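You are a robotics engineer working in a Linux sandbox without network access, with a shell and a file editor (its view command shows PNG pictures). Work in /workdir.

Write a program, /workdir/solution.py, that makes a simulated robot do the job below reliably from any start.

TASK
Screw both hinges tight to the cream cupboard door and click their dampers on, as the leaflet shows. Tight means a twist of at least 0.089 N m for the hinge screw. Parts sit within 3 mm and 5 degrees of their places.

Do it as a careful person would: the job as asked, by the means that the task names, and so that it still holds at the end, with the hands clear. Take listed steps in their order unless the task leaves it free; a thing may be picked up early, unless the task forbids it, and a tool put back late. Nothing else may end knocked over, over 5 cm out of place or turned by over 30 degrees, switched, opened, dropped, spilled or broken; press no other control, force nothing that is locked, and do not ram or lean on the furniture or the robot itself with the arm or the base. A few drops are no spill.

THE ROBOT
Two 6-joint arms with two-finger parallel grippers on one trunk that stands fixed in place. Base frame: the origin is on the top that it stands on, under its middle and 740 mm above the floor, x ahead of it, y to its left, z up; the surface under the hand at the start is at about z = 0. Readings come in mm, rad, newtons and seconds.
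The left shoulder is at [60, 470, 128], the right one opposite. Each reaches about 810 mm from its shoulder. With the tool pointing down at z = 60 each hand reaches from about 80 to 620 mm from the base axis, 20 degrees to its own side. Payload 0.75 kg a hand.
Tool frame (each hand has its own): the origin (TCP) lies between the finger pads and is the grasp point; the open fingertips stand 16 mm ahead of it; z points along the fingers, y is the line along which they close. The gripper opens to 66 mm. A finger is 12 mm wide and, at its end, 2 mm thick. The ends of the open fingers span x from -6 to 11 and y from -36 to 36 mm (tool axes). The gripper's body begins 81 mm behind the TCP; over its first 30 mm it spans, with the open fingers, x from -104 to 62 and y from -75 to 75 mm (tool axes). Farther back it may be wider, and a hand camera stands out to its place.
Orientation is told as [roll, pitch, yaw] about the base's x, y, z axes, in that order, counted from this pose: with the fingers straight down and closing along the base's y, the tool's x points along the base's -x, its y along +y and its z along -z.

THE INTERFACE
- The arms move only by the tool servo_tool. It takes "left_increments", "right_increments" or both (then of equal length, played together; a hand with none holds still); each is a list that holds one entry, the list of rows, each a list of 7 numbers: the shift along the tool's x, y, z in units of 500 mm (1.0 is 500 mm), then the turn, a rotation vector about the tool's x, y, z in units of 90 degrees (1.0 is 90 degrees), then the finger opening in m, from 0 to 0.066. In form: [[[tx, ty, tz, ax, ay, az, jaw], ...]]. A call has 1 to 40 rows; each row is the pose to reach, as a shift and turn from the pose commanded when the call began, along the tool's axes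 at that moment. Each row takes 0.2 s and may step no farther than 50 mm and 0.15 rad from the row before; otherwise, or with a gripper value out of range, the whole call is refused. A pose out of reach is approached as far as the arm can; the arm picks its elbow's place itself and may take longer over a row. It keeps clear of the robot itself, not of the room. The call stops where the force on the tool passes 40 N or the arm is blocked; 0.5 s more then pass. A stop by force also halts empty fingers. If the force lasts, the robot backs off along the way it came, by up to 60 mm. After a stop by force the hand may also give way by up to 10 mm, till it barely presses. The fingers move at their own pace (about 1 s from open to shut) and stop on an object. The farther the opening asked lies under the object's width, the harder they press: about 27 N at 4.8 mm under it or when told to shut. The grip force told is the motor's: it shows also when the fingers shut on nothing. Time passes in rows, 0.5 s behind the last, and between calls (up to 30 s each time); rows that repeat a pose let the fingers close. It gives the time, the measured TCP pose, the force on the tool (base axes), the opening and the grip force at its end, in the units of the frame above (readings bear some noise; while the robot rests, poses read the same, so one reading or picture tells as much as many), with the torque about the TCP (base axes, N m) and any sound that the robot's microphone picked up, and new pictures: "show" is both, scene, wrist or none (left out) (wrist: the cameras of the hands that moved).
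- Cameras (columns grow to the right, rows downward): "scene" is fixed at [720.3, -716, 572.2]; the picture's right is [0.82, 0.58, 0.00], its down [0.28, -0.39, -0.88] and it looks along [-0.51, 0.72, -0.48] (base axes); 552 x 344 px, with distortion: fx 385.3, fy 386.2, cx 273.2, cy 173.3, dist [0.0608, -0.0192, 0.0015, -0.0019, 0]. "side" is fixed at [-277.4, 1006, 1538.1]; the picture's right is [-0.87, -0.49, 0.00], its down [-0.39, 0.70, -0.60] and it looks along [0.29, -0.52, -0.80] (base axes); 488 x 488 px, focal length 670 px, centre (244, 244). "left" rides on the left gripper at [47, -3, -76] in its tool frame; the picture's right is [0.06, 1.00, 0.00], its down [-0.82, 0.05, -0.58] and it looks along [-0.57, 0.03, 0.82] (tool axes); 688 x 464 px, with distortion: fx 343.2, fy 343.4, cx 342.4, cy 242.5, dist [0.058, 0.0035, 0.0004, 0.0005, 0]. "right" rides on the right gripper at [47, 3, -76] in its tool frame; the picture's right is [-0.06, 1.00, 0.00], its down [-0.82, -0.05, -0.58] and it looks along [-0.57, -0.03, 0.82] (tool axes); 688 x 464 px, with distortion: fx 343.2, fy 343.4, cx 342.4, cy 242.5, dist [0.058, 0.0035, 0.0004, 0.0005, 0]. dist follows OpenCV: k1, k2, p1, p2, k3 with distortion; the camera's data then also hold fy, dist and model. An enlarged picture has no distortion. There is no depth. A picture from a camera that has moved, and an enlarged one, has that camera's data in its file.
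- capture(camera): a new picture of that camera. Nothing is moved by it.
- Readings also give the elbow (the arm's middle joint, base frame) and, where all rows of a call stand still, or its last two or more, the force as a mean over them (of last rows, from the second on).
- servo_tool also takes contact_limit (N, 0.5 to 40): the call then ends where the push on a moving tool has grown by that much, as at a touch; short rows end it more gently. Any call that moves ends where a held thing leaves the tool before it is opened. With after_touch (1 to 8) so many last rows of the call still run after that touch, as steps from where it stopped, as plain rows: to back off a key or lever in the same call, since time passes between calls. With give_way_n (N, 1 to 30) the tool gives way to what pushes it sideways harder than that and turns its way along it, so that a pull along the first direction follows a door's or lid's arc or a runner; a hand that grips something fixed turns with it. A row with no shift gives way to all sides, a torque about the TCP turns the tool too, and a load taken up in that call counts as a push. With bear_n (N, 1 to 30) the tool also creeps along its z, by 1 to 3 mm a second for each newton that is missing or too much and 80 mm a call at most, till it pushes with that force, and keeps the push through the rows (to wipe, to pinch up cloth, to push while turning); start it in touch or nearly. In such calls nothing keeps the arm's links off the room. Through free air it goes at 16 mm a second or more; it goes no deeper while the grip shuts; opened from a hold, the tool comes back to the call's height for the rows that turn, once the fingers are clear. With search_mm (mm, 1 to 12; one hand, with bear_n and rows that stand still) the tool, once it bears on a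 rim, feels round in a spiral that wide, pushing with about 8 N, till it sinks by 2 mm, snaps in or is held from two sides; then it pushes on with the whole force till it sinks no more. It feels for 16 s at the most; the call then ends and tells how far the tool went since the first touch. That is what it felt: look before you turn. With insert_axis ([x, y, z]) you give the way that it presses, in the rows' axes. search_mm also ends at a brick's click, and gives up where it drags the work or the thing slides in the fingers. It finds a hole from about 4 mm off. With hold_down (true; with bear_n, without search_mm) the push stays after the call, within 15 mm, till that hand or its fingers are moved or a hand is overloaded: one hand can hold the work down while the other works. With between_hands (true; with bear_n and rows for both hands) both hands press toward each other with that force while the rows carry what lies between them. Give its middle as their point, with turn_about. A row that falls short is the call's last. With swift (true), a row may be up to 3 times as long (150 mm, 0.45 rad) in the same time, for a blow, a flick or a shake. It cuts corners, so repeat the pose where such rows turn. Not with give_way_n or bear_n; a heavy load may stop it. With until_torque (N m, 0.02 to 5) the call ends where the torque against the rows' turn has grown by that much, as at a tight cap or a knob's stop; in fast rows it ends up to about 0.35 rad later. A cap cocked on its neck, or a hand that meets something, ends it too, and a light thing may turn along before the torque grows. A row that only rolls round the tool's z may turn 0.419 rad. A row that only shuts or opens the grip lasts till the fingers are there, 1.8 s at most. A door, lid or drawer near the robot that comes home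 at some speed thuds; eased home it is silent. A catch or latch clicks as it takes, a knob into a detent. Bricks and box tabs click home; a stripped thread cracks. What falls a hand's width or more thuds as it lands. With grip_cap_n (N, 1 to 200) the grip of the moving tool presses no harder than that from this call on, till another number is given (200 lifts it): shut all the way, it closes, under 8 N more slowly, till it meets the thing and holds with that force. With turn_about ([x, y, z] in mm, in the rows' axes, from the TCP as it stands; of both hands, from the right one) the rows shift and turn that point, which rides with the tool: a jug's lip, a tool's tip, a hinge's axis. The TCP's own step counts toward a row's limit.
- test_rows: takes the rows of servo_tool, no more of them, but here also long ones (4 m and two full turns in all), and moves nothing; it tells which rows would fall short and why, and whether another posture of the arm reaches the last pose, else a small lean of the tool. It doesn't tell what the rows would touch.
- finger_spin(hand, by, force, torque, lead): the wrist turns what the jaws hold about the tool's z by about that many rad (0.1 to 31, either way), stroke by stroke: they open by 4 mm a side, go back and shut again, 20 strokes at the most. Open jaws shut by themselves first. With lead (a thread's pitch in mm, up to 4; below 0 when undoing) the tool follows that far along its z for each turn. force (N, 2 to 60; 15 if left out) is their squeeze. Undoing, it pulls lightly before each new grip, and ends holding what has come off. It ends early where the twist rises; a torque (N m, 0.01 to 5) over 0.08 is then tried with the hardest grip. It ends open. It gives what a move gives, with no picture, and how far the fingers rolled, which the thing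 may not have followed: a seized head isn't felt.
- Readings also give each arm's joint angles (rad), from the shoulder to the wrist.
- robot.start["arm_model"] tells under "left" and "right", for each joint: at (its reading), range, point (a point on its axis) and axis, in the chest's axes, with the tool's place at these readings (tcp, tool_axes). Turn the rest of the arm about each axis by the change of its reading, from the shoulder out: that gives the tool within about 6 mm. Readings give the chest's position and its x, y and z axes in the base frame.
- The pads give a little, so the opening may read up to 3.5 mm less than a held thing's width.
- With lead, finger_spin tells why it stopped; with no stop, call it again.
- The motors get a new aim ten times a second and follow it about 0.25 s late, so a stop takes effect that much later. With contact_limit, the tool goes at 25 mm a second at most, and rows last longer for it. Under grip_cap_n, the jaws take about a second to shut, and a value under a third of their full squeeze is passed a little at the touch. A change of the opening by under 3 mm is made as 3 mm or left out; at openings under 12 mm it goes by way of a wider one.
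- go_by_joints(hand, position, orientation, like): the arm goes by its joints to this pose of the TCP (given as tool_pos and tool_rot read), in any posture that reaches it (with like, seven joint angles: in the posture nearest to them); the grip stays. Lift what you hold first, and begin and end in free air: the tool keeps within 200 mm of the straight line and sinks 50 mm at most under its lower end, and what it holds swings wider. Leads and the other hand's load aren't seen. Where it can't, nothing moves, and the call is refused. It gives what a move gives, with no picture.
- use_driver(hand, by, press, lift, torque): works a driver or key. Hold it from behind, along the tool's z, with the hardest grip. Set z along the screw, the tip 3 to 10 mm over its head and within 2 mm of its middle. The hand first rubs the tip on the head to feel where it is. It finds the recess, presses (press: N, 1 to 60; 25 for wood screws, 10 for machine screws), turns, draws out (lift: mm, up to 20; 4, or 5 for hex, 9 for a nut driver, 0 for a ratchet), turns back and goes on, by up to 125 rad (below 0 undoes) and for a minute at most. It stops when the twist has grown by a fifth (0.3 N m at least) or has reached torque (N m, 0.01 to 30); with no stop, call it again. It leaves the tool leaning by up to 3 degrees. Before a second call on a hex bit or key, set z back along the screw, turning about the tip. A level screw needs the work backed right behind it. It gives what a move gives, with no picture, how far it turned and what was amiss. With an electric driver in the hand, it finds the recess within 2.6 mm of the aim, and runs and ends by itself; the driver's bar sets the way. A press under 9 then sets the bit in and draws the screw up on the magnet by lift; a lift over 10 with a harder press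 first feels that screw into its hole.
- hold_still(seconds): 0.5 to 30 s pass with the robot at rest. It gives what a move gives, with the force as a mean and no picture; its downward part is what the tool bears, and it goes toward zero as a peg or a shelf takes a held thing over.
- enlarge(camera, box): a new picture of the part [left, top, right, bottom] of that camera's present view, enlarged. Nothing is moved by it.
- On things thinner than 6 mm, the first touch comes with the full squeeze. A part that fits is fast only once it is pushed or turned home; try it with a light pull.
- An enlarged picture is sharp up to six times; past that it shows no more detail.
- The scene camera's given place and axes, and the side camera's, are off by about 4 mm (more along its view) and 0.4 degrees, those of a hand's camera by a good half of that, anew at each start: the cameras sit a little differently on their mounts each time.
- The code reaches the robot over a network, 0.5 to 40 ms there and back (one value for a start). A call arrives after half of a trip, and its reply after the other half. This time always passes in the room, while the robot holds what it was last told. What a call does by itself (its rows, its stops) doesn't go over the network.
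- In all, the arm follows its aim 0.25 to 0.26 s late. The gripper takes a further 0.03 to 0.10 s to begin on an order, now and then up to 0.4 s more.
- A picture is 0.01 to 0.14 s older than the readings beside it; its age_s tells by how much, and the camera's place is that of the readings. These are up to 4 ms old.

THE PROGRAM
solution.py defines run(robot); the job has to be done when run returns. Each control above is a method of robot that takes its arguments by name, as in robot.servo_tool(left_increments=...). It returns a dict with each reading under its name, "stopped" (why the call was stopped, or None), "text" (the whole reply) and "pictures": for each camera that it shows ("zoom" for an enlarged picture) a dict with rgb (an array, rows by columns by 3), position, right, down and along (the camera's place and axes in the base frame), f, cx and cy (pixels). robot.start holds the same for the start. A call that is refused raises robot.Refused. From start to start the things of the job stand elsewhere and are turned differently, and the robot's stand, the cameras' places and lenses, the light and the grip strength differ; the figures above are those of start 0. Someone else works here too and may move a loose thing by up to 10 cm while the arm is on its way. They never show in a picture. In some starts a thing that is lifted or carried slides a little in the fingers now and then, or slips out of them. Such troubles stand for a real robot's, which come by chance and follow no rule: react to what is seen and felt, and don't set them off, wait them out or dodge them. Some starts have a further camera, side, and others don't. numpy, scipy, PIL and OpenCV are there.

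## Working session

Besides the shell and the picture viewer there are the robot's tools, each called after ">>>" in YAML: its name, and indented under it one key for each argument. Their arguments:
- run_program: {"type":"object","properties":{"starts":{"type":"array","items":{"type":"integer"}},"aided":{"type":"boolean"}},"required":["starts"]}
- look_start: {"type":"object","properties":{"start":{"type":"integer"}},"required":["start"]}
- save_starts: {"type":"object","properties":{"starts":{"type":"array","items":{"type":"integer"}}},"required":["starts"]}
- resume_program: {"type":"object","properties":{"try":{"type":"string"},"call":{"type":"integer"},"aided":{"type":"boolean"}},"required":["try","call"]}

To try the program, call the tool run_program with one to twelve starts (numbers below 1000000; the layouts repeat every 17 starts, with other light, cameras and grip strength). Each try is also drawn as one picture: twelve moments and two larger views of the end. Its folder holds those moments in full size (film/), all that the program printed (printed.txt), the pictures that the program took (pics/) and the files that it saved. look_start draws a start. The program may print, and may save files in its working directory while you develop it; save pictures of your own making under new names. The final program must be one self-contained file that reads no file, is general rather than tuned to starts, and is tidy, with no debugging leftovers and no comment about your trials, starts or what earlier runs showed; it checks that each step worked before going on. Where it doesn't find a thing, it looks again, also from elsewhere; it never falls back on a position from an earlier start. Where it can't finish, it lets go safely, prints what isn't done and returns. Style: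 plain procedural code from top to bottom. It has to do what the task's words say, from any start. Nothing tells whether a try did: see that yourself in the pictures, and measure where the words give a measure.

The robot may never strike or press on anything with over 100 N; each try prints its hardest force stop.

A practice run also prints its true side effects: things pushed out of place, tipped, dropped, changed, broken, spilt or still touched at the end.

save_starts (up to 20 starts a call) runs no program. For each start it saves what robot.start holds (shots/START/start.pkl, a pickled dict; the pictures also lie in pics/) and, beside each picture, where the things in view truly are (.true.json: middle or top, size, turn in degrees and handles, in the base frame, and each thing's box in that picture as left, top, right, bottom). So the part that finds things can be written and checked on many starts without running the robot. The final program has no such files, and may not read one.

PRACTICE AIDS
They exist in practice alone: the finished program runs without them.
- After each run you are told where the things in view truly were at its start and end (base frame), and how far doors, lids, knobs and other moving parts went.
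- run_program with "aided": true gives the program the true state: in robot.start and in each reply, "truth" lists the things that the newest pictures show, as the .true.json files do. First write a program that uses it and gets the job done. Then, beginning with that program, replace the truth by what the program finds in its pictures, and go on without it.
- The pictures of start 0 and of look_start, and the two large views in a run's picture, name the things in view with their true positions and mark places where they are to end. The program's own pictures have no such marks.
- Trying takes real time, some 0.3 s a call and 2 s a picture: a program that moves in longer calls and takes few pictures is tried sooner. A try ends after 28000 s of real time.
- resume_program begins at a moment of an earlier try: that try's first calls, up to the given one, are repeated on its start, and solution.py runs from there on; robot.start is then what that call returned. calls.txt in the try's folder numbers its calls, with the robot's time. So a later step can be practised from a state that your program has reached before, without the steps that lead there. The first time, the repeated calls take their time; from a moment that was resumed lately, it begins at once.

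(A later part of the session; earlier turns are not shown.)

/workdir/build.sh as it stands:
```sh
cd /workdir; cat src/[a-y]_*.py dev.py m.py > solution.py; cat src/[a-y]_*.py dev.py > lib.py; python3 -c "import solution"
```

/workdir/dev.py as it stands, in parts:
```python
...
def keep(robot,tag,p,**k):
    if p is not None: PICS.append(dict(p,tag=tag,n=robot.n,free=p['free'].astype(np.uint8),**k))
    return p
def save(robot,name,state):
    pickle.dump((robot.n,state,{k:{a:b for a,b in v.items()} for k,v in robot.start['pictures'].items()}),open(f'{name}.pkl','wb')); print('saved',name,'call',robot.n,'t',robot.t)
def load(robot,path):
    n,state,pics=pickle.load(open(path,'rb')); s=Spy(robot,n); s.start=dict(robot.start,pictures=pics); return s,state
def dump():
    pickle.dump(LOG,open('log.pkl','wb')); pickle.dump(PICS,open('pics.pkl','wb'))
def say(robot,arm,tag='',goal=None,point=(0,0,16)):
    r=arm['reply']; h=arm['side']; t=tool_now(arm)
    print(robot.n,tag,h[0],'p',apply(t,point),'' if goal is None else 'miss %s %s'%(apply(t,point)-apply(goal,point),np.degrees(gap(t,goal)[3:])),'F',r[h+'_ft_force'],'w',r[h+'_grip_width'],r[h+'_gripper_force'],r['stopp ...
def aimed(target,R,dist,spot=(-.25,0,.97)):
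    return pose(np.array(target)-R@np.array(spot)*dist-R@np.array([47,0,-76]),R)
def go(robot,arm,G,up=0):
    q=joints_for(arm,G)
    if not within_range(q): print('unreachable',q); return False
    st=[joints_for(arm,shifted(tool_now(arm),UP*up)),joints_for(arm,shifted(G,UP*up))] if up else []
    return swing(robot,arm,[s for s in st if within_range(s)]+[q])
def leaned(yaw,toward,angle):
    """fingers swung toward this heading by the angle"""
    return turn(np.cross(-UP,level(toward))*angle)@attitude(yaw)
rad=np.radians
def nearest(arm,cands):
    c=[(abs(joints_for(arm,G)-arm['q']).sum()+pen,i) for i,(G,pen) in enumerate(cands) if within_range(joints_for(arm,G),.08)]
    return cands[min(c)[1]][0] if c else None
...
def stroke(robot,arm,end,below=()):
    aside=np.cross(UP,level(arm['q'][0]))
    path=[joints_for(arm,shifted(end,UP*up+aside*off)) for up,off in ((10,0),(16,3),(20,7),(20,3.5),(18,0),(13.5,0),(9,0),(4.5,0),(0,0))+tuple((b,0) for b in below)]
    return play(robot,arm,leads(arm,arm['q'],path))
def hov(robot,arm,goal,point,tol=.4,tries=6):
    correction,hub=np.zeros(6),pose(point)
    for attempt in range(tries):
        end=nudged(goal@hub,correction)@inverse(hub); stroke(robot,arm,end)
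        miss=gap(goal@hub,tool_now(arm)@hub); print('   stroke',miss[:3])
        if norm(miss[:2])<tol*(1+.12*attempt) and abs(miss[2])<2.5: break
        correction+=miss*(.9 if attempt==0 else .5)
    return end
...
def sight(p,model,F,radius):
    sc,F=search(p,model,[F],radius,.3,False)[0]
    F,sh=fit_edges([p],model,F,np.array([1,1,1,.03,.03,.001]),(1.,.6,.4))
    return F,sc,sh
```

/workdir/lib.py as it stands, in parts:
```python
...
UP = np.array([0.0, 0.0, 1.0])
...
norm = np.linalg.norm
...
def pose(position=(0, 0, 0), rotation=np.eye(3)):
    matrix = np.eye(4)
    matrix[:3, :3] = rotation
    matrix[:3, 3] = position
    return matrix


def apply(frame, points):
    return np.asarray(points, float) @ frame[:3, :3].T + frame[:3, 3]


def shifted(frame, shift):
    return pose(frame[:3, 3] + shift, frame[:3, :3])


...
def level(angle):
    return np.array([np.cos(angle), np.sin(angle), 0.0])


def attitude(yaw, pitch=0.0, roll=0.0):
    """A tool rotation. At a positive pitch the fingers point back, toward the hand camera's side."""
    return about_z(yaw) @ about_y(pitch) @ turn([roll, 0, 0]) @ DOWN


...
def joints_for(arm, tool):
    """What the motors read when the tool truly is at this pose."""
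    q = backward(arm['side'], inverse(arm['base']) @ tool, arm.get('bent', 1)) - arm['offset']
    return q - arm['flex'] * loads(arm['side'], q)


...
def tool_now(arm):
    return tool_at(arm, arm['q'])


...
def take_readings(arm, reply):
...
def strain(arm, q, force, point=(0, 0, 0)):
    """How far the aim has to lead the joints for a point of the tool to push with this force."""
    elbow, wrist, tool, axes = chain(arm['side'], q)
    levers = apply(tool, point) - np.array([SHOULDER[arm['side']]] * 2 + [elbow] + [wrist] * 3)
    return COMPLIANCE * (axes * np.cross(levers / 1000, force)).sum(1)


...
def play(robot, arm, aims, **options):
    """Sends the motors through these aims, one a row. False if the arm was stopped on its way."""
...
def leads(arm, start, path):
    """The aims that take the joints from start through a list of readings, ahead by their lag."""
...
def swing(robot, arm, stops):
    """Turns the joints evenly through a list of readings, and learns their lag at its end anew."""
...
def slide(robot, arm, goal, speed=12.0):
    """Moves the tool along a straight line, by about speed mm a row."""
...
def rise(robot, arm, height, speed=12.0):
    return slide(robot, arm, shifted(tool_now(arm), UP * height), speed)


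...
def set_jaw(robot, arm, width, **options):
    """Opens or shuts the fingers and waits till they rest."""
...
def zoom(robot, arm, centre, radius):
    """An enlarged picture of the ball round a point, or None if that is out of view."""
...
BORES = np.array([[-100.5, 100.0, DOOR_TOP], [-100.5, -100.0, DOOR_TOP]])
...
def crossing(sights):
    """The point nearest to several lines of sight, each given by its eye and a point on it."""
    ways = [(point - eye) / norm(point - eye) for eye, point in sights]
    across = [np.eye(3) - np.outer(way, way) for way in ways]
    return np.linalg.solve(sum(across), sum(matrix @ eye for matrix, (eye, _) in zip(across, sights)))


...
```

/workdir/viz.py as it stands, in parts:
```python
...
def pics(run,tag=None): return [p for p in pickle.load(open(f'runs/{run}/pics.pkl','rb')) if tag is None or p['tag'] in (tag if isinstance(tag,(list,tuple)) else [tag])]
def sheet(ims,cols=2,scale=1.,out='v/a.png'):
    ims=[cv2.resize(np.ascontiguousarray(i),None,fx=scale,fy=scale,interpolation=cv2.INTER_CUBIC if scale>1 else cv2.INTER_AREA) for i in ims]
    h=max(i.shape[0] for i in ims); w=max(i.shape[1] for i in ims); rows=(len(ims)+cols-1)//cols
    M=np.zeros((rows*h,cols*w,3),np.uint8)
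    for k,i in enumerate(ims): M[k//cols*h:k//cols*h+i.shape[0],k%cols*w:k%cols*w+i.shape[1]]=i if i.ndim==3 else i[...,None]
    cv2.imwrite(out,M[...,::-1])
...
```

```bash
cd /workdir && python3 -c "
from viz import *
P=pics('032_start6'); sheet([p['rgb'] for p in P],4,.6)
print([(p['tag'],p['n']) for p in P], P[0]['rgb'].shape)
"; cat runs/031_start6/solution.py | sed -n '/^def run/,$p'; cat runs/031_start6/printed.txt
```

```text
[('h', 332), ('h', 334), ('h', 336), ('h', 338), ('h', 340), ('h', 342), ('h', 344), ('h', 346)] (459, 688, 3)
def run(robot):
    robot,arms=load(robot,'/workdir/runs/030_start6/st.pkl')
    try: main(robot,arms)
    finally: dump()
def main(robot,arms):
    L,R=arms['left'],arms['right']
    D=np.array([430,30,0.]); E=np.array([466,-263,145.])-D; a=rad(-10)
    G=pose(E+level(a)*4,attitude(a,rad(-90)))
    slide(robot,R,shifted(G,-level(a)*70)); say(robot,R,'front',G)
    keep(robot,'a',look(robot,R))
    slide(robot,R,G); say(robot,R,'at',G); print(R['q'],R['aim']-R['q'])
    set_jaw(robot,R,0); say(robot,R,'shut',G)
    keep(robot,'a',zoom(robot,L,E-[0,0,40],110))
    rise(robot,R,40,8); say(robot,R,'up',G); print(R['q'],(R['aim']-R['q'])*1000)
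    rise(robot,R,50,8); say(robot,R,'up',G); print(R['q'],(R['aim']-R['q'])*1000)
    keep(robot,'a',zoom(robot,L,E+[0,0,20],130))
    P=PILOTS[1]; b=heading(P+D-SHOULDER['right'])
    go(robot,L,pose(np.array([260,330,250])-D,attitude(0)))
    G=pose(P+[0,0,125+50],attitude(b,rad(-90)))
    swing(robot,R,[joints_for(R,shifted(G,UP*50)),joints_for(R,G)]); say(robot,R,'over',G); print(R['q'],(R['aim']-R['q'])*1000)
    for t in(-130,-40):
        V=nearest(L,[(aimed(P+[0,0,30],leaned(rad(y),rad(t+dt),rad(al)),200,(-.5,0,.87)),abs(dt)*.1+(40-al)*.1) for y in (t,) for dt in (0,15,-15,30,-30) for al in(40,30,20)])
        if V is None: print('noview',t); continue
        go(robot,L,V); say(robot,L,'view'); keep(robot,'tip',zoom(robot,L,P+[0,0,35],35),tool=tool_now(R)); keep(robot,'tip',look(robot,L),tool=tool_now(R))
    save(robot,'st',arms)
310 front r p [ -14.86 -285.14  143.8 ] miss [-70.56  11.34  -1.2 ] [-0.31  0.48 -0.01] F [-2.7, -1.6, 4.6] w 65.7 0.1 
312 at r p [  54.52 -294.88  144.84] miss [-1.18  1.59 -0.16] [0.21 0.17 0.27] F [-6.0, -5.4, 3.0] w 65.7 0.0 
[ 0.87  0.33  2.21  1.08 -1.28 -0.54] [-0.01 -0.   -0.02 -0.01 -0.01 -0.01]
314 shut r p [  55.49 -295.24  145.26] miss [-0.2   1.23  0.26] [0.06 0.09 0.05] F [-5.2, -3.2, 2.6] w 41.8 32.4 
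316 up r p [  55.54 -295.48  178.04] miss [-0.16  0.99 33.04] [-0.19  0.98 -0.12] F [-1.4, -0.7, -11.6] w 41.8 33.1 
[ 0.87  0.23  2.19  1.13 -1.22 -0.66] [ -1.18 -34.67 -20.24 -12.04  -5.33  -6.26]
317 up r p [  55.39 -295.42  221.53] miss [-0.31  1.05 76.53] [-0.53  1.83 -0.09] F [-0.6, -0.5, -10.9] w 41.8 33.2 
[ 0.87  0.11  2.15  1.2  -1.15 -0.84] [ -0.98 -29.34 -23.8  -10.63  -5.87  -4.91]
320 over r p [-87.87  89.74 184.18] miss [-0.27 -0.69 -8.82] [-1.17  0.49 -0.04] F [1.4, 1.4, 1.5] w 41.8 32.1 
[ 1.14  0.49  1.7  -0.02 -0.61 -0.02] [  3.32 -12.92  -9.72  -2.4  -16.83   7.23]
321 view l p [-32.17 146.18  77.26]  F [-10.4, 3.6, -0.1] w 21.8 0.1 
324 view l p [-149.59  148.68   82.15]  F [7.0, -3.3, -2.2] w 21.8 0.0 
saved st call 326 t 434.8
```

View /workdir/v/a.png

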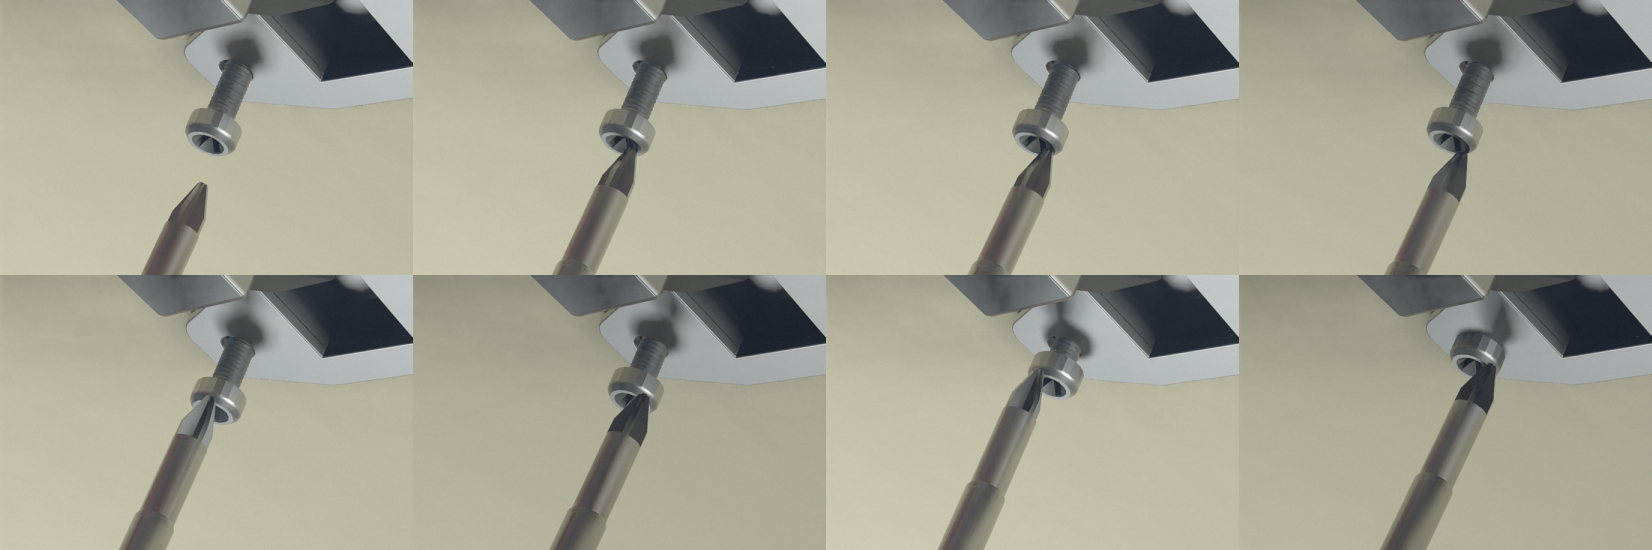

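```bash
cd /workdir && cat > m.py <<'EOF'
def run(robot):
    robot,st=load(robot,'/workdir/runs/032_start6/hov.pkl')
    try: main(robot,*st)
    finally: dump()
def two(robot,L,R,P,tip,order):
    S,B=[],[]
    for t in order:
        V=nearest(L,[(aimed(P,leaned(rad(y),rad(t+dt),rad(al)),200,(-.5,0,.87)),abs(dt)*.1+(40-al)*.1) for y in (t,) for dt in (0,15,-15,30,-30) for al in(40,30,20)])
        go(robot,L,V); p=keep(robot,'h',zoom(robot,L,P+[0,0,6],24))
        F,sc,sh=sight(p,screw_model,pose(P-[0,0,4]),6); S.append((p['pose'][:3,3],F[:3,3]))
        F,sc2,sh2=sight(p,bit_model,pose(apply(tool_now(R),tip)),7); B.append((p['pose'][:3,3],F[:3,3]))
        print('  ',sc,sh,sc2,sh2)
    s,b=crossing(S)+[0,0,4],crossing(B)
    print('head',s,'bit',b,'read',apply(tool_now(R),tip),'off',b-s)
    return s,b
def main(robot,arms,end,G,tip):
    L,R=arms['left'],arms['right']; P=apply(G,tip)
    order=[-40,-130]
    for k in range(4):
        s,b=two(robot,L,R,P,tip,order); order=order[::-1]
        if norm((b-s)[:2])<.8: break
        G=shifted(G,(s-b)*[1,1,0])
        end=hov(robot,R,shifted(G,UP*4),tip,.5); say(robot,R,'hover',G,tip)
    save(robot,'hov',(arms,end,G,tip))
    stroke(robot,R,end,(-3,-6,-8,-10)); say(robot,R,'plunge',G,tip); keep(robot,'h',zoom(robot,L,P,20))
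    a0=R['aim']
    for F in(3,6,9,12,15,18,21,24,27):
        play(robot,R,[a0+strain(R,R['q'],-UP*f,tip) for f in(F-2,F-1,F,F,F,F)]); say(robot,R,'F%d'%F,G,tip); print('    ',(R['aim']-R['q'])*1000,R['reply']['right_moment'],R['reply']['text'].split('chest axes')[1].split('\n',1)[1:])
        keep(robot,'h',zoom(robot,L,P,20))
    r=robot.hold_still(seconds=3); take_readings(R,r); say(robot,R,'wait',G,tip); print(R['reply']['text'].split('chest axes')[1].split('\n',1)[1:])
    keep(robot,'h',zoom(robot,L,P,20))
    save(robot,'st',(arms,end,G,tip))
EOF
sh build.sh
```

```text
(no output)
```

>>> resume_program:
  try: "032_start6"
  call: 332

```text
start 6: the program ran to its end; ended at 530 s after 55 calls; force stops 0; side effects: hinge tools power is still touched; picture: runs/033_start6/film.png
truly, at the start (base frame, mm): cup hinge middle [524.0, 346.0, 11.0], turned -81.0 degrees; cup hinge middle [234.0, 77.0, 11.0], turned 119.0 degrees; hinge damper middle [221.0, 215.0, 9.0], turned 54.0 degrees; hinge screw middle [215.0, -134.0, 3.0], turned -92.0 degrees; hinge screw middle [284.0, -38.0, 4.0], turned -102.0 degrees; hinge damper middle [490.0, 447.0, 9.0], turned 102.0 degrees; hinge screw middle [177.0, -38.0, 4.0], turned -159.0 degrees; hinge screw middle [89.0, -168.0, 3.0], turned 180.0 degrees; cupboard door middle [430.0, 30.0, 9.0], turned -90.0 degrees; electric cross screwdriver middle [466.0, -263.0, 159.0], turned -100.0 degrees; way bar (green end pushed in: it drives in; red: o middle [462.0, -262.0, 108.0], slid to 5.0 (shut -5.0, open 5.0); cross screwdriver middle [452.0, -346.0, 101.0], turned -100.0 degrees; tool block middle [460.0, -306.0, 35.0], turned -100.0 degrees; leaflet middle [707.0, 92.0, 133.0], turned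 -90.0 degrees
truly, at the end (base frame, mm): cup hinge middle [294.0, 130.0, 22.0], turned -90.0 degrees; cup hinge middle [234.0, 77.0, 11.0], turned 119.0 degrees; hinge damper middle [221.0, 215.0, 9.0], turned 54.0 degrees; hinge screw middle [215.0, -134.0, 3.0], turned -92.0 degrees; hinge screw middle [284.0, -38.0, 4.0], turned -102.0 degrees; hinge damper middle [490.0, 447.0, 9.0], turned 102.0 degrees; hinge screw middle [335.0, 106.0, 14.0], turned 135.0 degrees; hinge screw middle [89.0, -168.0, 3.0], turned 180.0 degrees; electric cross screwdriver middle [333.0, 100.0, 174.0], turned -27.0 degrees; way bar (green end pushed in: it drives in; red: o middle [332.0, 97.0, 123.0], slid to 5.0 (shut -5.0, open 5.0); electric cross screwdriver shaft middle [335.0, 104.0, 70.0], turned to -2273.7 degrees (shut 0.0, open 360.0); cupboard door middle [430.0, 30.0, 9.0], turned -90.0 degrees; leaflet middle [707.0, 92.0, 133.0], turned -90.0 degrees; tool block middle [458.0, -307.0, 35.0], turned -100.0 degrees
truly, parts that move: way bar (green end pushed in: it drives in; red: o slides from -5 (shut) to 5 (open) mm: 5 at the start, 5 to 5 on the way, 5 at the end; electric cross screwdriver shaft turns from 0 (shut) to 360 (open) degrees: 0 at the start, -2273.7 to 0 on the way, -2273.7 at the end
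 stroke [-0.44  0.85  0.35]
   stroke [ 0.38 -0.37 -0.86]
358 hover r p [-96.35  75.99  39.46] miss [-0.38  0.37  4.86] [-0.1  -0.09 -0.27] F [0.3, 1.3, 1.8] w 41.6 32.8 
   0.5743958 0.8068181818181818 0.6747022 0.9852941176470589
   0.6670414 0.9318181818181818 0.782142 1.0
head [-94.74  75.92  35.17] bit [-95.73  77.12  42.15] read [-96.35  75.99  39.46] off [-0.99  1.19  6.99]
   stroke [ 0.62 -0.46 -2.4 ]
   stroke [ 0.21 -1.14 -1.03]
   stroke [-0.12  0.34 -1.03]
365 hover r p [-94.87  74.09  39.63] miss [ 0.12 -0.34  5.03] [-0.02 -0.12  0.06] F [0.1, 3.1, 1.3] w 41.6 33.0 
saved hov call 365 t 508.2
366 plunge r p [-95.27  75.05  30.11] miss [-0.29  0.63 -4.49] [ 0.33 -0.02  0.01] F [-0.5, 0.2, 3.4] w 41.6 32.9 
368 F3 r p [-95.15  75.1   29.77] miss [-0.16  0.68 -4.83] [ 0.61  0.21 -0.27] F [0.0, 1.6, 4.2] w 41.6 32.7 
     [ -8.22  -5.67  -8.25 -12.47  -1.29   8.8 ] [-0.28, 0.22, 0.0] []
370 F6 r p [-95.04  75.16  28.98] miss [-0.05  0.74 -5.62] [ 0.51  0.09 -0.21] F [-0.6, 0.8, 5.8] w 41.6 32.3 
     [ -8.45  -1.76  -2.42 -11.09   3.24  11.79] [-0.09, 0.0, 0.06] []
372 F9 r p [-95.2   74.75  27.69] miss [-0.21  0.33 -6.91] [ 0.51  0.43 -0.21] F [1.4, 3.1, 6.5] w 41.6 32.6 
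     [-6.66  2.62  2.04 -8.2   6.77  6.05] [0.4, -0.15, 0.04] []
374 F12 r p [-95.35  74.17  25.73] miss [-0.36 -0.25 -8.87] [0.15 0.22 0.11] F [-0.5, 2.4, 7.0] w 41.6 33.0 
     [-5.76  6.03  6.66  2.43  9.48  4.63] [0.39, -0.31, 0.01] []
376 F15 r p [-95.52  73.74  22.71] miss [ -0.54  -0.68 -11.89] [ 0.24  0.84 -0.18] F [1.7, 2.8, 8.1] w 41.6 32.3 
     [-4.61  6.88 10.86 -3.84 15.95  1.57] [0.41, -0.15, 0.05] []
378 F18 r p [-95.76  72.02  19.44] miss [ -0.77  -2.4  -15.16] [-0.32  0.65 -0.01] F [1.0, 6.5, 8.2] w 41.6 33.0 
     [-4.45 10.33 12.53  1.03 18.05  4.44] [0.5, -0.35, 0.0] []
380 F21 r p [-96.5   71.35  17.55] miss [ -1.52  -3.08 -17.05] [-0.55  0.71  0.04] F [1.8, 3.1, 12.2] w 41.6 32.1 
     [-5.18 14.56 15.52  1.56 21.19  7.97] [0.01, -0.2, 0.41] ['heard: click']
382 F24 r p [-96.42  71.01  17.43] miss [ -1.43  -3.41 -17.17] [-0.4   0.95 -0.14] F [1.6, 4.3, 15.1] w 41.6 32.8 
     [-4.42 20.63 18.78 -1.9  27.01  7.53] [-0.23, 0.01, 0.1] []
384 F27 r p [-96.38  71.13  17.51] miss [ -1.39  -3.29 -17.09] [-0.26  1.2  -0.36] F [2.5, 4.5, 15.8] w 41.6 32.4 
     [-4.6  26.16 24.4  -8.46 30.84  7.62] [0.29, -0.15, 0.15] []
386 wait r p [-96.42  70.87  17.42] miss [ -1.43  -3.55 -17.18] [-0.29  1.21 -0.31] F [0.7, 3.0, 16.6] w 41.6 32.2 
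[]
saved st call 387 t 530.4
```

```bash
cd /workdir && python3 -c "
from viz import *
P=pics('033_start6'); sheet([p['rgb'] for p in P[-12:]],4,.6)
L=pickle.load(open('runs/033_start6/log.pkl','rb'))
for n,name,k,r in L:
    if n==380: print(r)
"; head -30 runs/033_start6/printed.txt
```

```text
{'stopped': None, 'text': "time: 523.4\nleft_tool_pos: [283.7, 195.1, 86.3]\nleft_tool_rot: [-0.468, -0.59, -0.457]\nleft_ft_force: [2.8, -1.9, -2.6]\nleft_mean force: [2.87, -1.83, -2.05]\nleft_moment: [-0.01, 0.03, -0.07]\nleft_grip_width: 65.7\nleft_gripper_force: 0.1\nleft_joint angles: [0.712, -0.176, 0.0, 2.473, 1.096, 0.356, -0.848]\nleft_elbow: [64.9, 465.8, 434.0]\nright_tool_pos: [321.1, 111.7, 163.2]\nright_tool_rot: [-1.449, -1.538, 2.609]\nright_ft_force: [1.8, 3.1, 12.2]\nright_mean force: [2.49, 5.22, 11.16]\nright_moment: [0.01, -0.2, 0.41]\nright_grip_width: 41.6\nright_gripper_force: 32.1\nright_joint angles: [1.143, 0.543, 0.0, 1.716, -0.028, -0.682, -0.012]\nright_elbow: [144.9, -283.0, 354.0]\nright joints allow a turn about the tool's z of: [2.967, -2.967]\nchest position: [0.0, 0.0, 127.9]\nchest axes: [[1.0, 0.0, 0.0001], [0.0, 1.0, 0.0], [-0.0001, 0.0, 1.0]]\nheard: click", 'time': 523.4, 'left_tool_pos': [283.7, 195.1, 86.3], 'left_tool_rot': [-0.468, -0.59, -0.457], 'left_ft_force': [2.8, -1.9, -2.6], 'left_mean force': [2.87, -1.83, -2.05], 'left_moment': [-0.01, 0.03, -0.07], 'left_grip_width': 65.7, 'left_gripper_force': 0.1, 'left_joint angles': [0.712, -0.176, 0.0, 2.473, 1.096, 0.356, -0.848], 'left_elbow': [64.9, 465.8, 434.0], 'right_tool_pos': [321.1, 111.7, 163.2], 'right_tool_rot': [-1.449, -1.538, 2.609], 'right_ft_force': [1.8, 3.1, 12.2], 'right_mean force': [2.49, 5.22, 11.16], 'right_moment': [0.01, -0.2, 0.41], 'right_grip_width': 41.6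, 'right_gripper_force': 32.1, 'right_joint angles': [1.143, 0.543, 0.0, 1.716, -0.028, -0.682, -0.012], 'right_elbow': [144.9, -283.0, 354.0], "right joints allow a turn about the tool's z of": [2.967, -2.967], 'chest position': [0.0, 0.0, 127.9], 'chest axes': [[1.0, 0.0, 0.0001], [0.0, 1.0, 0.0], [-0.0001, 0.0, 1.0]], 'heard': 'click'}
   0.66413236 0.9090909090909091 0.7757349 0.974025974025974
   0.56223416 0.8068181818181818 0.76128864 1.0
head [-94.56  75.99  35.12] bit [-92.48  76.35  40.92] read [-94.36  75.95  38.73] off [2.09 0.36 5.8 ]
   stroke [ 1.67 -2.56 -2.26]
   stroke [-1.78  0.97 -1.38]
   stroke [-1.    0.33  0.33]
   stroke [-0.8  -0.39  0.21]
   stroke [ 1.71  0.   -0.19]
   stroke [-1.28  1.05  0.69]
342 hover r p [-95.21  74.5   37.91] miss [ 1.28 -1.05  3.31] [ 0.04  0.1  -0.06] F [1.3, 2.3, 1.1] w 41.6 32.4 
   0.54893637 0.8068181818181818 0.7036683 1.0
   0.65117127 0.9090909090909091 0.8018611 0.9878048780487805
head [-94.62  75.92  35.05] bit [-94.38  75.15  40.4 ] read [-95.21  74.5   37.91] off [ 0.24 -0.77  5.35]
   stroke [-0.14 -2.37 -2.69]
   stroke [-0.65  0.42 -0.68]
   stroke [1.27 0.14 0.6 ]
   stroke [0.04 0.51 0.2 ]
350 hover r p [-96.77  75.8   38.4 ] miss [-0.04 -0.51  3.8 ] [-0.26  0.19 -0.05] F [0.3, 0.1, 2.0] w 41.6 32.5 
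   0.6570218 0.9090909090909091 0.8072001 1.0
   0.5860455 0.8068181818181818 0.7580443 1.0
head [-94.65  76.23  35.13] bit [-95.41  76.93  41.13] read [-96.77  75.8   38.4 ] off [-0.76  0.7   6.  ]
   stroke [-0.4  -1.51 -3.48]
   stroke [ 1.47 -0.98 -0.21]
   stroke [-0.44  0.85  0.35]
   stroke [ 0.38 -0.37 -0.86]
358 hover r p [-96.35  75.99  39.46] miss [-0.38  0.37  4.86] [-0.1  -0.09 -0.27] F [0.3, 1.3, 1.8] w 41.6 32.8 
   0.5743958 0.8068181818181818 0.6747022 0.9852941176470589
   0.6670414 0.9318181818181818 0.782142 1.0
head [-94.74  75.92  35.17] bit [-95.73  77.12  42.15] read [-96.35  75.99  39.46] off [-0.99  1.19  6.99]
   stroke [ 0.62 -0.46 -2.4 ]
```

View /workdir/v/a.png

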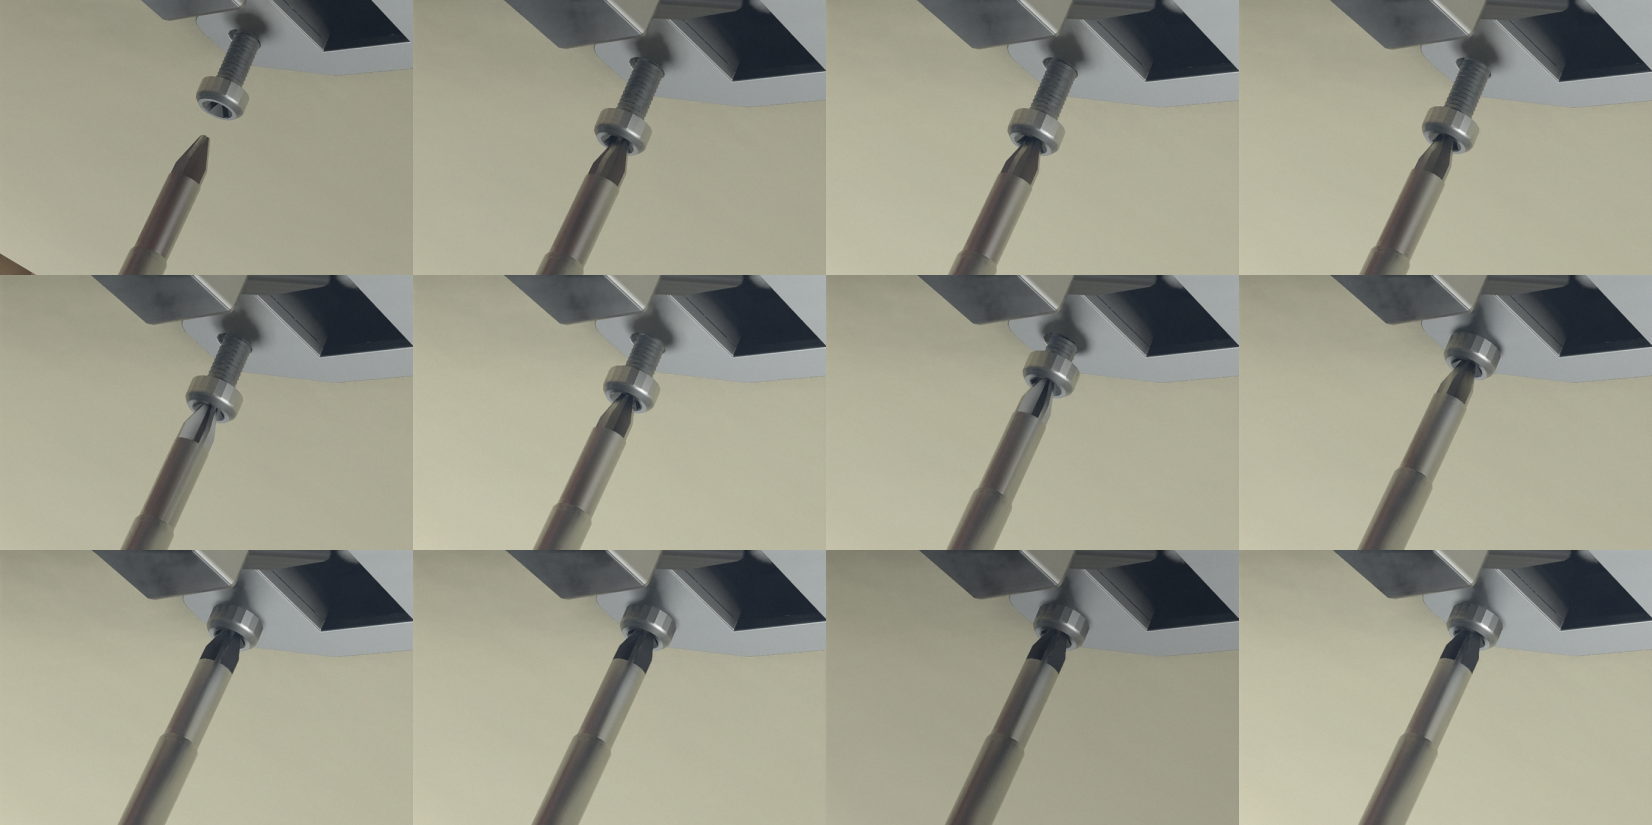

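```bash
cd /workdir && python3 -c "
from viz import *
P=pics('031_start6','a'); sheet([p['rgb'] for p in P],2,1)
"; ls runs/033_start6/film; cat runs/030_start6/solution.py | sed -n '/^def run/,$p'
```

```text
00_435s.png
01_435s.png
02_459s.png
03_459s.png
04_459s.png
05_486s.png
06_486s.png
07_513s.png
08_513s.png
09_513s.png
10_530s.png
11_530s.png
def run(robot):
    robot,(arms,h,G)=load(robot,'/workdir/runs/023_start6/stand.pkl')
    try: main(robot,arms,h,G)
    finally: dump()
def main(robot,arms,h,G):
    L,R=arms['left'],arms['right']
    D=np.array([430,30,0.])
    rise(robot,L,100,25); go(robot,L,pose(np.array([260,330,250])-D,attitude(0)))
    rise(robot,R,100,25)
    E=np.array([466,-263,159.])-D
    go(robot,R,pose(np.array([300,-200,330])-D,attitude(0)))
    go(robot,R,aimed(E+[0,0,40],attitude(rad(27),rad(-15)),230)); keep(robot,'top',look(robot,R))
    go(robot,R,pose(np.array([300,-200,330])-D,attitude(0)))
    b=rad(27)
    go(robot,R,pose(SHOULDER['right']*[1,1,0]+level(b)*300+UP*230-D,attitude(b,rad(-15)))); say(robot,R,'plane'); print(R['q'])
    keep(robot,'a',look(robot,R))
    R['bent']=-1; Gs=pose(SHOULDER['right']*[1,1,0]+level(b)*370+UP*200-D,attitude(b,rad(-80))); q=joints_for(R,Gs); print(q)
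    print(swing(robot,R,[q])); say(robot,R,'flat',Gs); print(R['q'],R['reply']['right_joint angles'])
    keep(robot,'b',look(robot,R)); keep(robot,'b',zoom(robot,R,E,90))
    Gs=pose(E-level(rad(-10))*90+UP*25,attitude(rad(-10),rad(-80))); print(joints_for(R,Gs)); go(robot,R,Gs); say(robot,R,'front',Gs)
    keep(robot,'c',look(robot,R)); keep(robot,'c',zoom(robot,R,E-[0,0,60],50))
    go(robot,L,aimed(E-[0,0,30],leaned(rad(-60),rad(-60),rad(55)),420,(-.1,0,1))); keep(robot,'d',zoom(robot,L,E-[0,0,30],130))
    save(robot,'st',arms)
```

View /workdir/v/a.png

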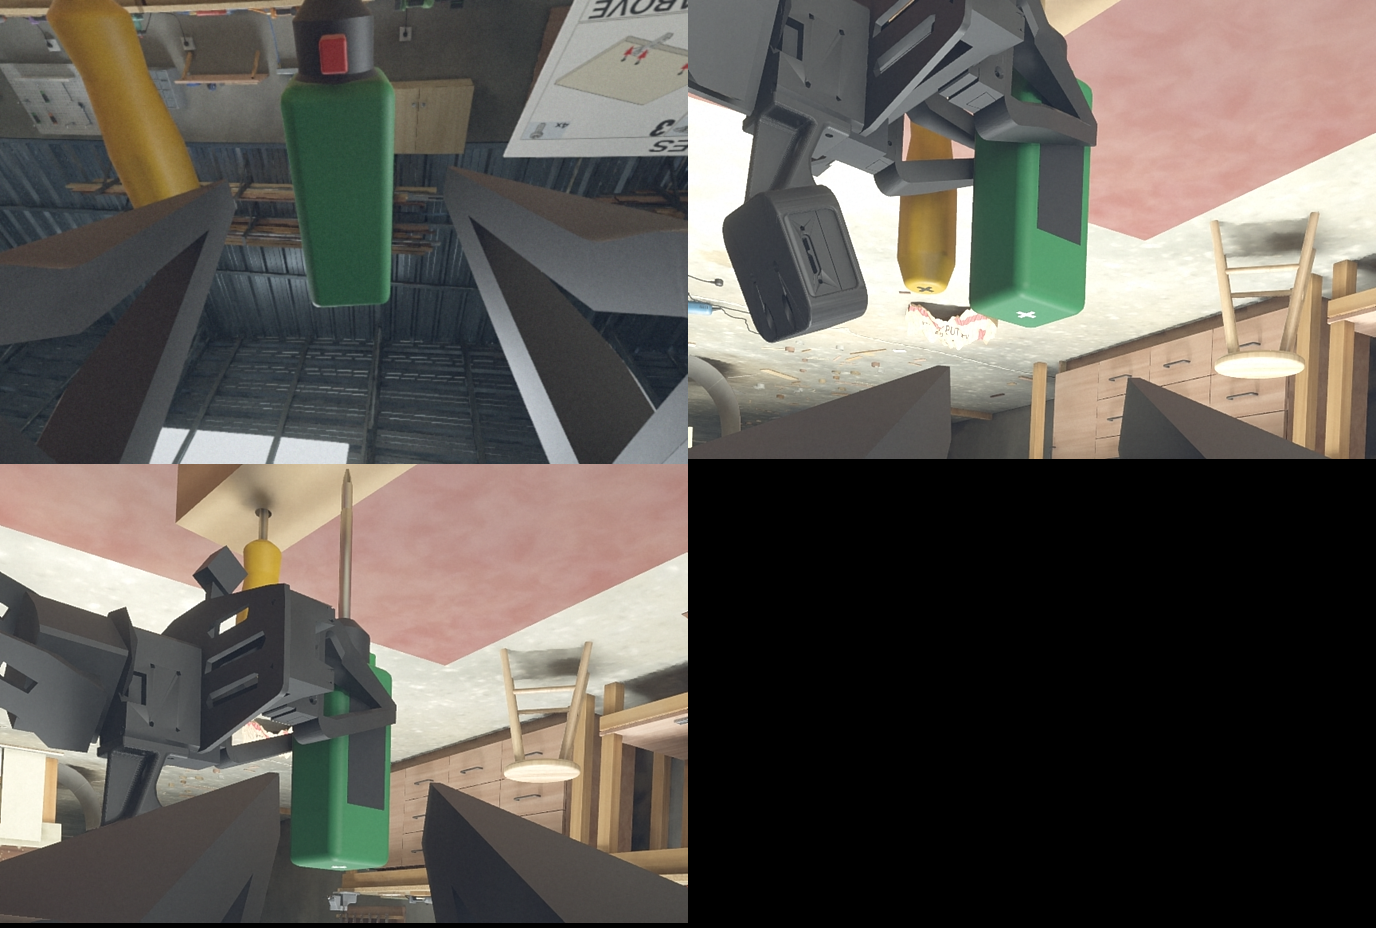

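```bash
cd /workdir && cat > m.py <<'EOF'
def run(robot):
    robot,st=load(robot,'/workdir/runs/033_start6/st.pkl')
    try: main(robot,*st)
    finally: dump()
def main(robot,arms,end,G,tip):
    L,R=arms['left'],arms['right']; P=apply(G,tip)
    rise(robot,R,30,6); say(robot,R,'up',G,tip); keep(robot,'h',zoom(robot,L,P,20))
    rise(robot,R,80,20)
    D=np.array([430,30,0.]); E=np.array([466,-263,145.])-D; a=rad(-10)
    H=pose(np.array([55.49,-295.24,145.26]),attitude(a,rad(-90)))
    print(apply(H,tip))
    swing(robot,R,[joints_for(R,shifted(H,UP*120)),joints_for(R,shifted(H,UP*90))]); say(robot,R,'over',H,tip)
    go(robot,L,pose(np.array([260,330,250])-D,attitude(0)))
    go(robot,L,aimed(E-[0,0,70],leaned(rad(-60),rad(-60),rad(55)),420,(-.1,0,1))); keep(robot,'d',zoom(robot,L,E-[0,0,70],40))
    end=hov(robot,R,shifted(H,UP*76),tip,.8); say(robot,R,'hover',H,tip); keep(robot,'d',zoom(robot,L,E-[0,0,70],30))
    for z in(64,52,40,20,2):
        play(robot,R,leads(R,R['q'],[joints_for(R,shifted(end,UP*(h-76))) for h in(z+8,z+4,z)])); say(robot,R,'down%d'%z,H,tip); keep(robot,'d',zoom(robot,L,E-[0,0,70],30))
    R['weight']=0; slide(robot,R,tool_now(R)); say(robot,R,'unload',H,tip)
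    set_jaw(robot,R,66); say(robot,R,'open',H,tip)
    slide(robot,R,shifted(H,-level(a)*70)); say(robot,R,'front',H); keep(robot,'d',zoom(robot,L,E,130))
    save(robot,'st',arms)
EOF
sh build.sh
```

```text
(no output)
```

>>> resume_program:
  try: "033_start6"
  call: 387

```text
start 6: the program ran to its end; ended at 561 s after 24 calls; force stops 0; side effects: hinge tools power is still touched; picture: runs/034_start6/film.png
truly, at the start (base frame, mm): cup hinge middle [524.0, 346.0, 11.0], turned -81.0 degrees; cup hinge middle [234.0, 77.0, 11.0], turned 119.0 degrees; hinge damper middle [221.0, 215.0, 9.0], turned 54.0 degrees; hinge screw middle [215.0, -134.0, 3.0], turned -92.0 degrees; hinge screw middle [284.0, -38.0, 4.0], turned -102.0 degrees; hinge damper middle [490.0, 447.0, 9.0], turned 102.0 degrees; hinge screw middle [177.0, -38.0, 4.0], turned -159.0 degrees; hinge screw middle [89.0, -168.0, 3.0], turned 180.0 degrees; cupboard door middle [430.0, 30.0, 9.0], turned -90.0 degrees; electric cross screwdriver middle [466.0, -263.0, 159.0], turned -100.0 degrees; way bar (green end pushed in: it drives in; red: o middle [462.0, -262.0, 108.0], slid to 5.0 (shut -5.0, open 5.0); cross screwdriver middle [452.0, -346.0, 101.0], turned -100.0 degrees; tool block middle [460.0, -306.0, 35.0], turned -100.0 degrees; leaflet middle [707.0, 92.0, 133.0], turned -90.0 degrees
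truly, at the end (base frame, mm): cup hinge middle [294.0, 130.0, 22.0], turned -90.0 degrees; cup hinge middle [234.0, 77.0, 11.0], turned 119.0 degrees; hinge damper middle [221.0, 215.0, 9.0], turned 54.0 degrees; hinge screw middle [215.0, -134.0, 3.0], turned -92.0 degrees; hinge screw middle [284.0, -38.0, 4.0], turned -102.0 degrees; hinge damper middle [490.0, 447.0, 9.0], turned 102.0 degrees; hinge screw middle [335.0, 106.0, 14.0], turned 135.0 degrees; hinge screw middle [89.0, -168.0, 3.0], turned 180.0 degrees; way bar (green end pushed in: it drives in; red: o middle [405.0, -226.0, 119.0], slid to 5.0 (shut -5.0, open 5.0); electric cross screwdriver shaft middle [412.0, -216.0, 172.0], turned to -2598.9 degrees (shut 0.0, open 360.0); electric cross screwdriver middle [389.0, -232.0, 71.0], turned -110.0 degrees; cross screwdriver middle [450.0, -346.0, 101.0], turned -99.0 degrees; tool block middle [456.0, -306.0, 35.0], turned -99.0 degrees; cupboard door middle [430.0, 30.0, 9.0], turned -90.0 degrees; leaflet middle [707.0, 92.0, 133.0], turned -90.0 degrees
truly, parts that move: way bar (green end pushed in: it drives in; red: o slides from -5 (shut) to 5 (open) mm: 5 at the start, 4.7 to 5 on the way, 5 at the end; electric cross screwdriver shaft turns from 0 (shut) to 360 (open) degrees: 0 at the start, -2598.9 to 0 on the way, -2598.9 at the end
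388 up r p [-95.93  70.25  43.07] miss [-0.94 -4.17  8.47] [-0.56  1.33 -0.31] F [-0.3, 0.3, -10.2] w 41.6 32.1 
[  53.89 -296.73    1.77]
391 over r p [  54.65 -296.88   93.16] miss [ 0.77 -0.14 91.39] [ 0.22 -0.26 -0.33] F [1.8, 1.3, 1.7] w 41.6 32.8 
   stroke [-0.03 -0.06 -2.9 ]
   stroke [ 0.07 -0.89  0.96]
396 hover r p [  53.81 -295.84   76.81] miss [-0.07  0.89 75.04] [0.14 0.08 0.05] F [0.5, 2.1, 1.9] w 41.6 32.6 
398 down64 r p [  54.86 -295.38   66.11] miss [ 0.97  1.36 64.34] [ 0.12 -0.12  0.04] F [-0.5, 2.1, 3.5] w 41.6 32.6 
400 down52 r p [  59.7  -295.52   65.92] miss [ 5.81  1.21 64.15] [-0.   -1.92  0.23] F [0.8, 1.8, 7.8] w 41.6 32.6 
402 down40 r p [  56.85 -297.53   44.37] miss [ 2.96 -0.8  42.6 ] [-0.19 -0.65 -0.02] F [3.4, 1.3, 3.0] w 41.6 32.7 
404 down20 r p [  57.1  -296.33   24.48] miss [ 3.21  0.4  22.71] [ 0.09 -0.53 -0.12] F [4.0, 1.6, 2.4] w 41.6 32.2 
406 down2 r p [  57.1  -296.98    7.51] miss [ 3.22 -0.25  5.74] [ 0.05 -0.66 -0.14] F [4.4, 2.2, 3.5] w 41.6 32.5 
408 unload r p [  57.29 -297.21    7.32] miss [ 3.41 -0.47  5.55] [ 0.01 -0.78 -0.15] F [2.1, -0.5, -2.8] w 41.6 32.3 
409 open r p [  57.2  -296.96    7.81] miss [ 3.32 -0.22  6.04] [ 0.03 -0.86 -0.15] F [1.6, -0.3, -3.0] w 65.5 0.0 
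410 front r p [   3.46 -285.63  147.94] miss [-67.79  12.39   2.68] [ 0.18 -0.46  0.01] F [5.7, 5.7, -5.7] w 65.5 0.0 
saved st call 411 t 560.8
```

```bash
cd /workdir && python3 -c "
from viz import *
P=pics('034_start6'); sheet([p['rgb'] for p in P],3,.7)
"
```

```text
(no output)
```

View /workdir/v/a.png

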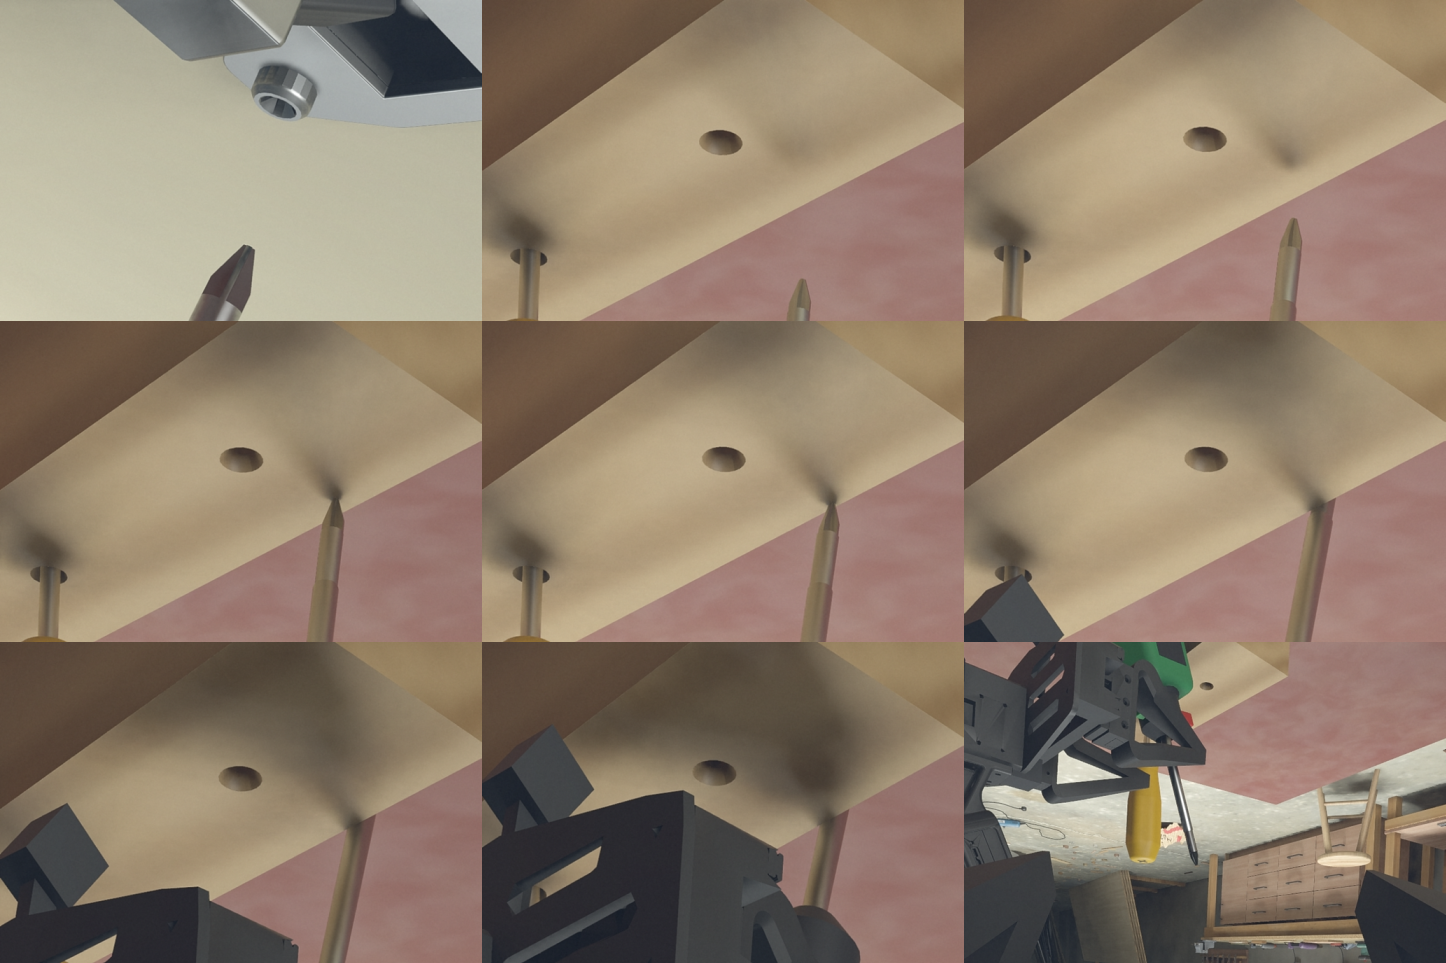

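```bash
cd /workdir && cat > m.py <<'EOF'
def run(robot):
    robot,st=load(robot,'/workdir/runs/033_start6/st.pkl')
    try: main(robot,*st)
    finally: dump()
def main(robot,arms,end,G,tip):
    L,R=arms['left'],arms['right']
    rise(robot,R,30,6); rise(robot,R,80,20)
    D=np.array([430,30,0.])
    H=pose(np.array([-60,-300,260]),attitude(rad(30),rad(-90)))
    swing(robot,R,[joints_for(R,H)])
    P=np.array([221,215,9.])-D
    rise(robot,L,60,25)
    for t,a in((0,0),(54,35),(144,35),(234,35),(324,35)):
        V=nearest(L,[(aimed(P,leaned(rad(y),rad(t),rad(a)),150,(-.5,0,.87)),0) for y in ((t,) if a else range(0,360,30))])
        if V is None: continue
        go(robot,L,V,30); keep(robot,'d',zoom(robot,L,P,36))
    P=BORES[0]+[-49.7,0,18]
    V=nearest(L,[(aimed(P,leaned(rad(y),0,0),130,(-.3,0,.95)),0) for y in range(0,360,30)])
    go(robot,L,V,30); keep(robot,'h',zoom(robot,L,P+[20,0,0],60))
    save(robot,'st',arms)
EOF
sh build.sh
```

```text
(no output)
```

>>> resume_program:
  try: "033_start6"
  call: 387

```text
start 6: the program ran to its end; ended at 585 s after 19 calls; force stops 0; side effects: hinge tools power is still touched; picture: runs/035_start6/film.png
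truly, at the start (base frame, mm): cup hinge middle [524.0, 346.0, 11.0], turned -81.0 degrees; cup hinge middle [234.0, 77.0, 11.0], turned 119.0 degrees; hinge damper middle [221.0, 215.0, 9.0], turned 54.0 degrees; hinge screw middle [215.0, -134.0, 3.0], turned -92.0 degrees; hinge screw middle [284.0, -38.0, 4.0], turned -102.0 degrees; hinge damper middle [490.0, 447.0, 9.0], turned 102.0 degrees; hinge screw middle [177.0, -38.0, 4.0], turned -159.0 degrees; hinge screw middle [89.0, -168.0, 3.0], turned 180.0 degrees; cupboard door middle [430.0, 30.0, 9.0], turned -90.0 degrees; electric cross screwdriver middle [466.0, -263.0, 159.0], turned -100.0 degrees; way bar (green end pushed in: it drives in; red: o middle [462.0, -262.0, 108.0], slid to 5.0 (shut -5.0, open 5.0); cross screwdriver middle [452.0, -346.0, 101.0], turned -100.0 degrees; tool block middle [460.0, -306.0, 35.0], turned -100.0 degrees; leaflet middle [707.0, 92.0, 133.0], turned -90.0 degrees
truly, at the end (base frame, mm): cup hinge middle [294.0, 130.0, 22.0], turned -90.0 degrees; cup hinge middle [234.0, 77.0, 11.0], turned 119.0 degrees; hinge damper middle [221.0, 215.0, 9.0], turned 54.0 degrees; hinge screw middle [215.0, -134.0, 3.0], turned -92.0 degrees; hinge screw middle [284.0, -38.0, 4.0], turned -102.0 degrees; hinge damper middle [490.0, 447.0, 9.0], turned 102.0 degrees; hinge screw middle [335.0, 106.0, 14.0], turned 135.0 degrees; hinge screw middle [89.0, -168.0, 3.0], turned 180.0 degrees; electric cross screwdriver middle [365.0, -276.0, 269.0], turned -61.0 degrees; way bar (green end pushed in: it drives in; red: o middle [367.0, -275.0, 218.0], slid to 5.0 (shut -5.0, open 5.0); electric cross screwdriver shaft middle [378.0, -269.0, 166.0], turned to -2273.7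 degrees (shut 0.0, open 360.0); cross screwdriver middle [451.0, -347.0, 101.0], turned -100.0 degrees; cupboard door middle [430.0, 30.0, 9.0], turned -90.0 degrees; tool block middle [458.0, -307.0, 35.0], turned -100.0 degrees; leaflet middle [707.0, 92.0, 133.0], turned -90.0 degrees
truly, parts that move: way bar (green end pushed in: it drives in; red: o slides from -5 (shut) to 5 (open) mm: 5 at the start, 5 to 5 on the way, 5 at the end; electric cross screwdriver shaft turns from 0 (shut) to 360 (open) degrees: -2273.7 at the start, -2273.7 to -2273.7 on the way, -2273.7 at the end
saved st call 406 t 584.5
```

```bash
cd /workdir && python3 -c "
from viz import *
P=pics('035_start6'); sheet([p['rgb'] for p in P],2,1)
"
```

```text
(no output)
```

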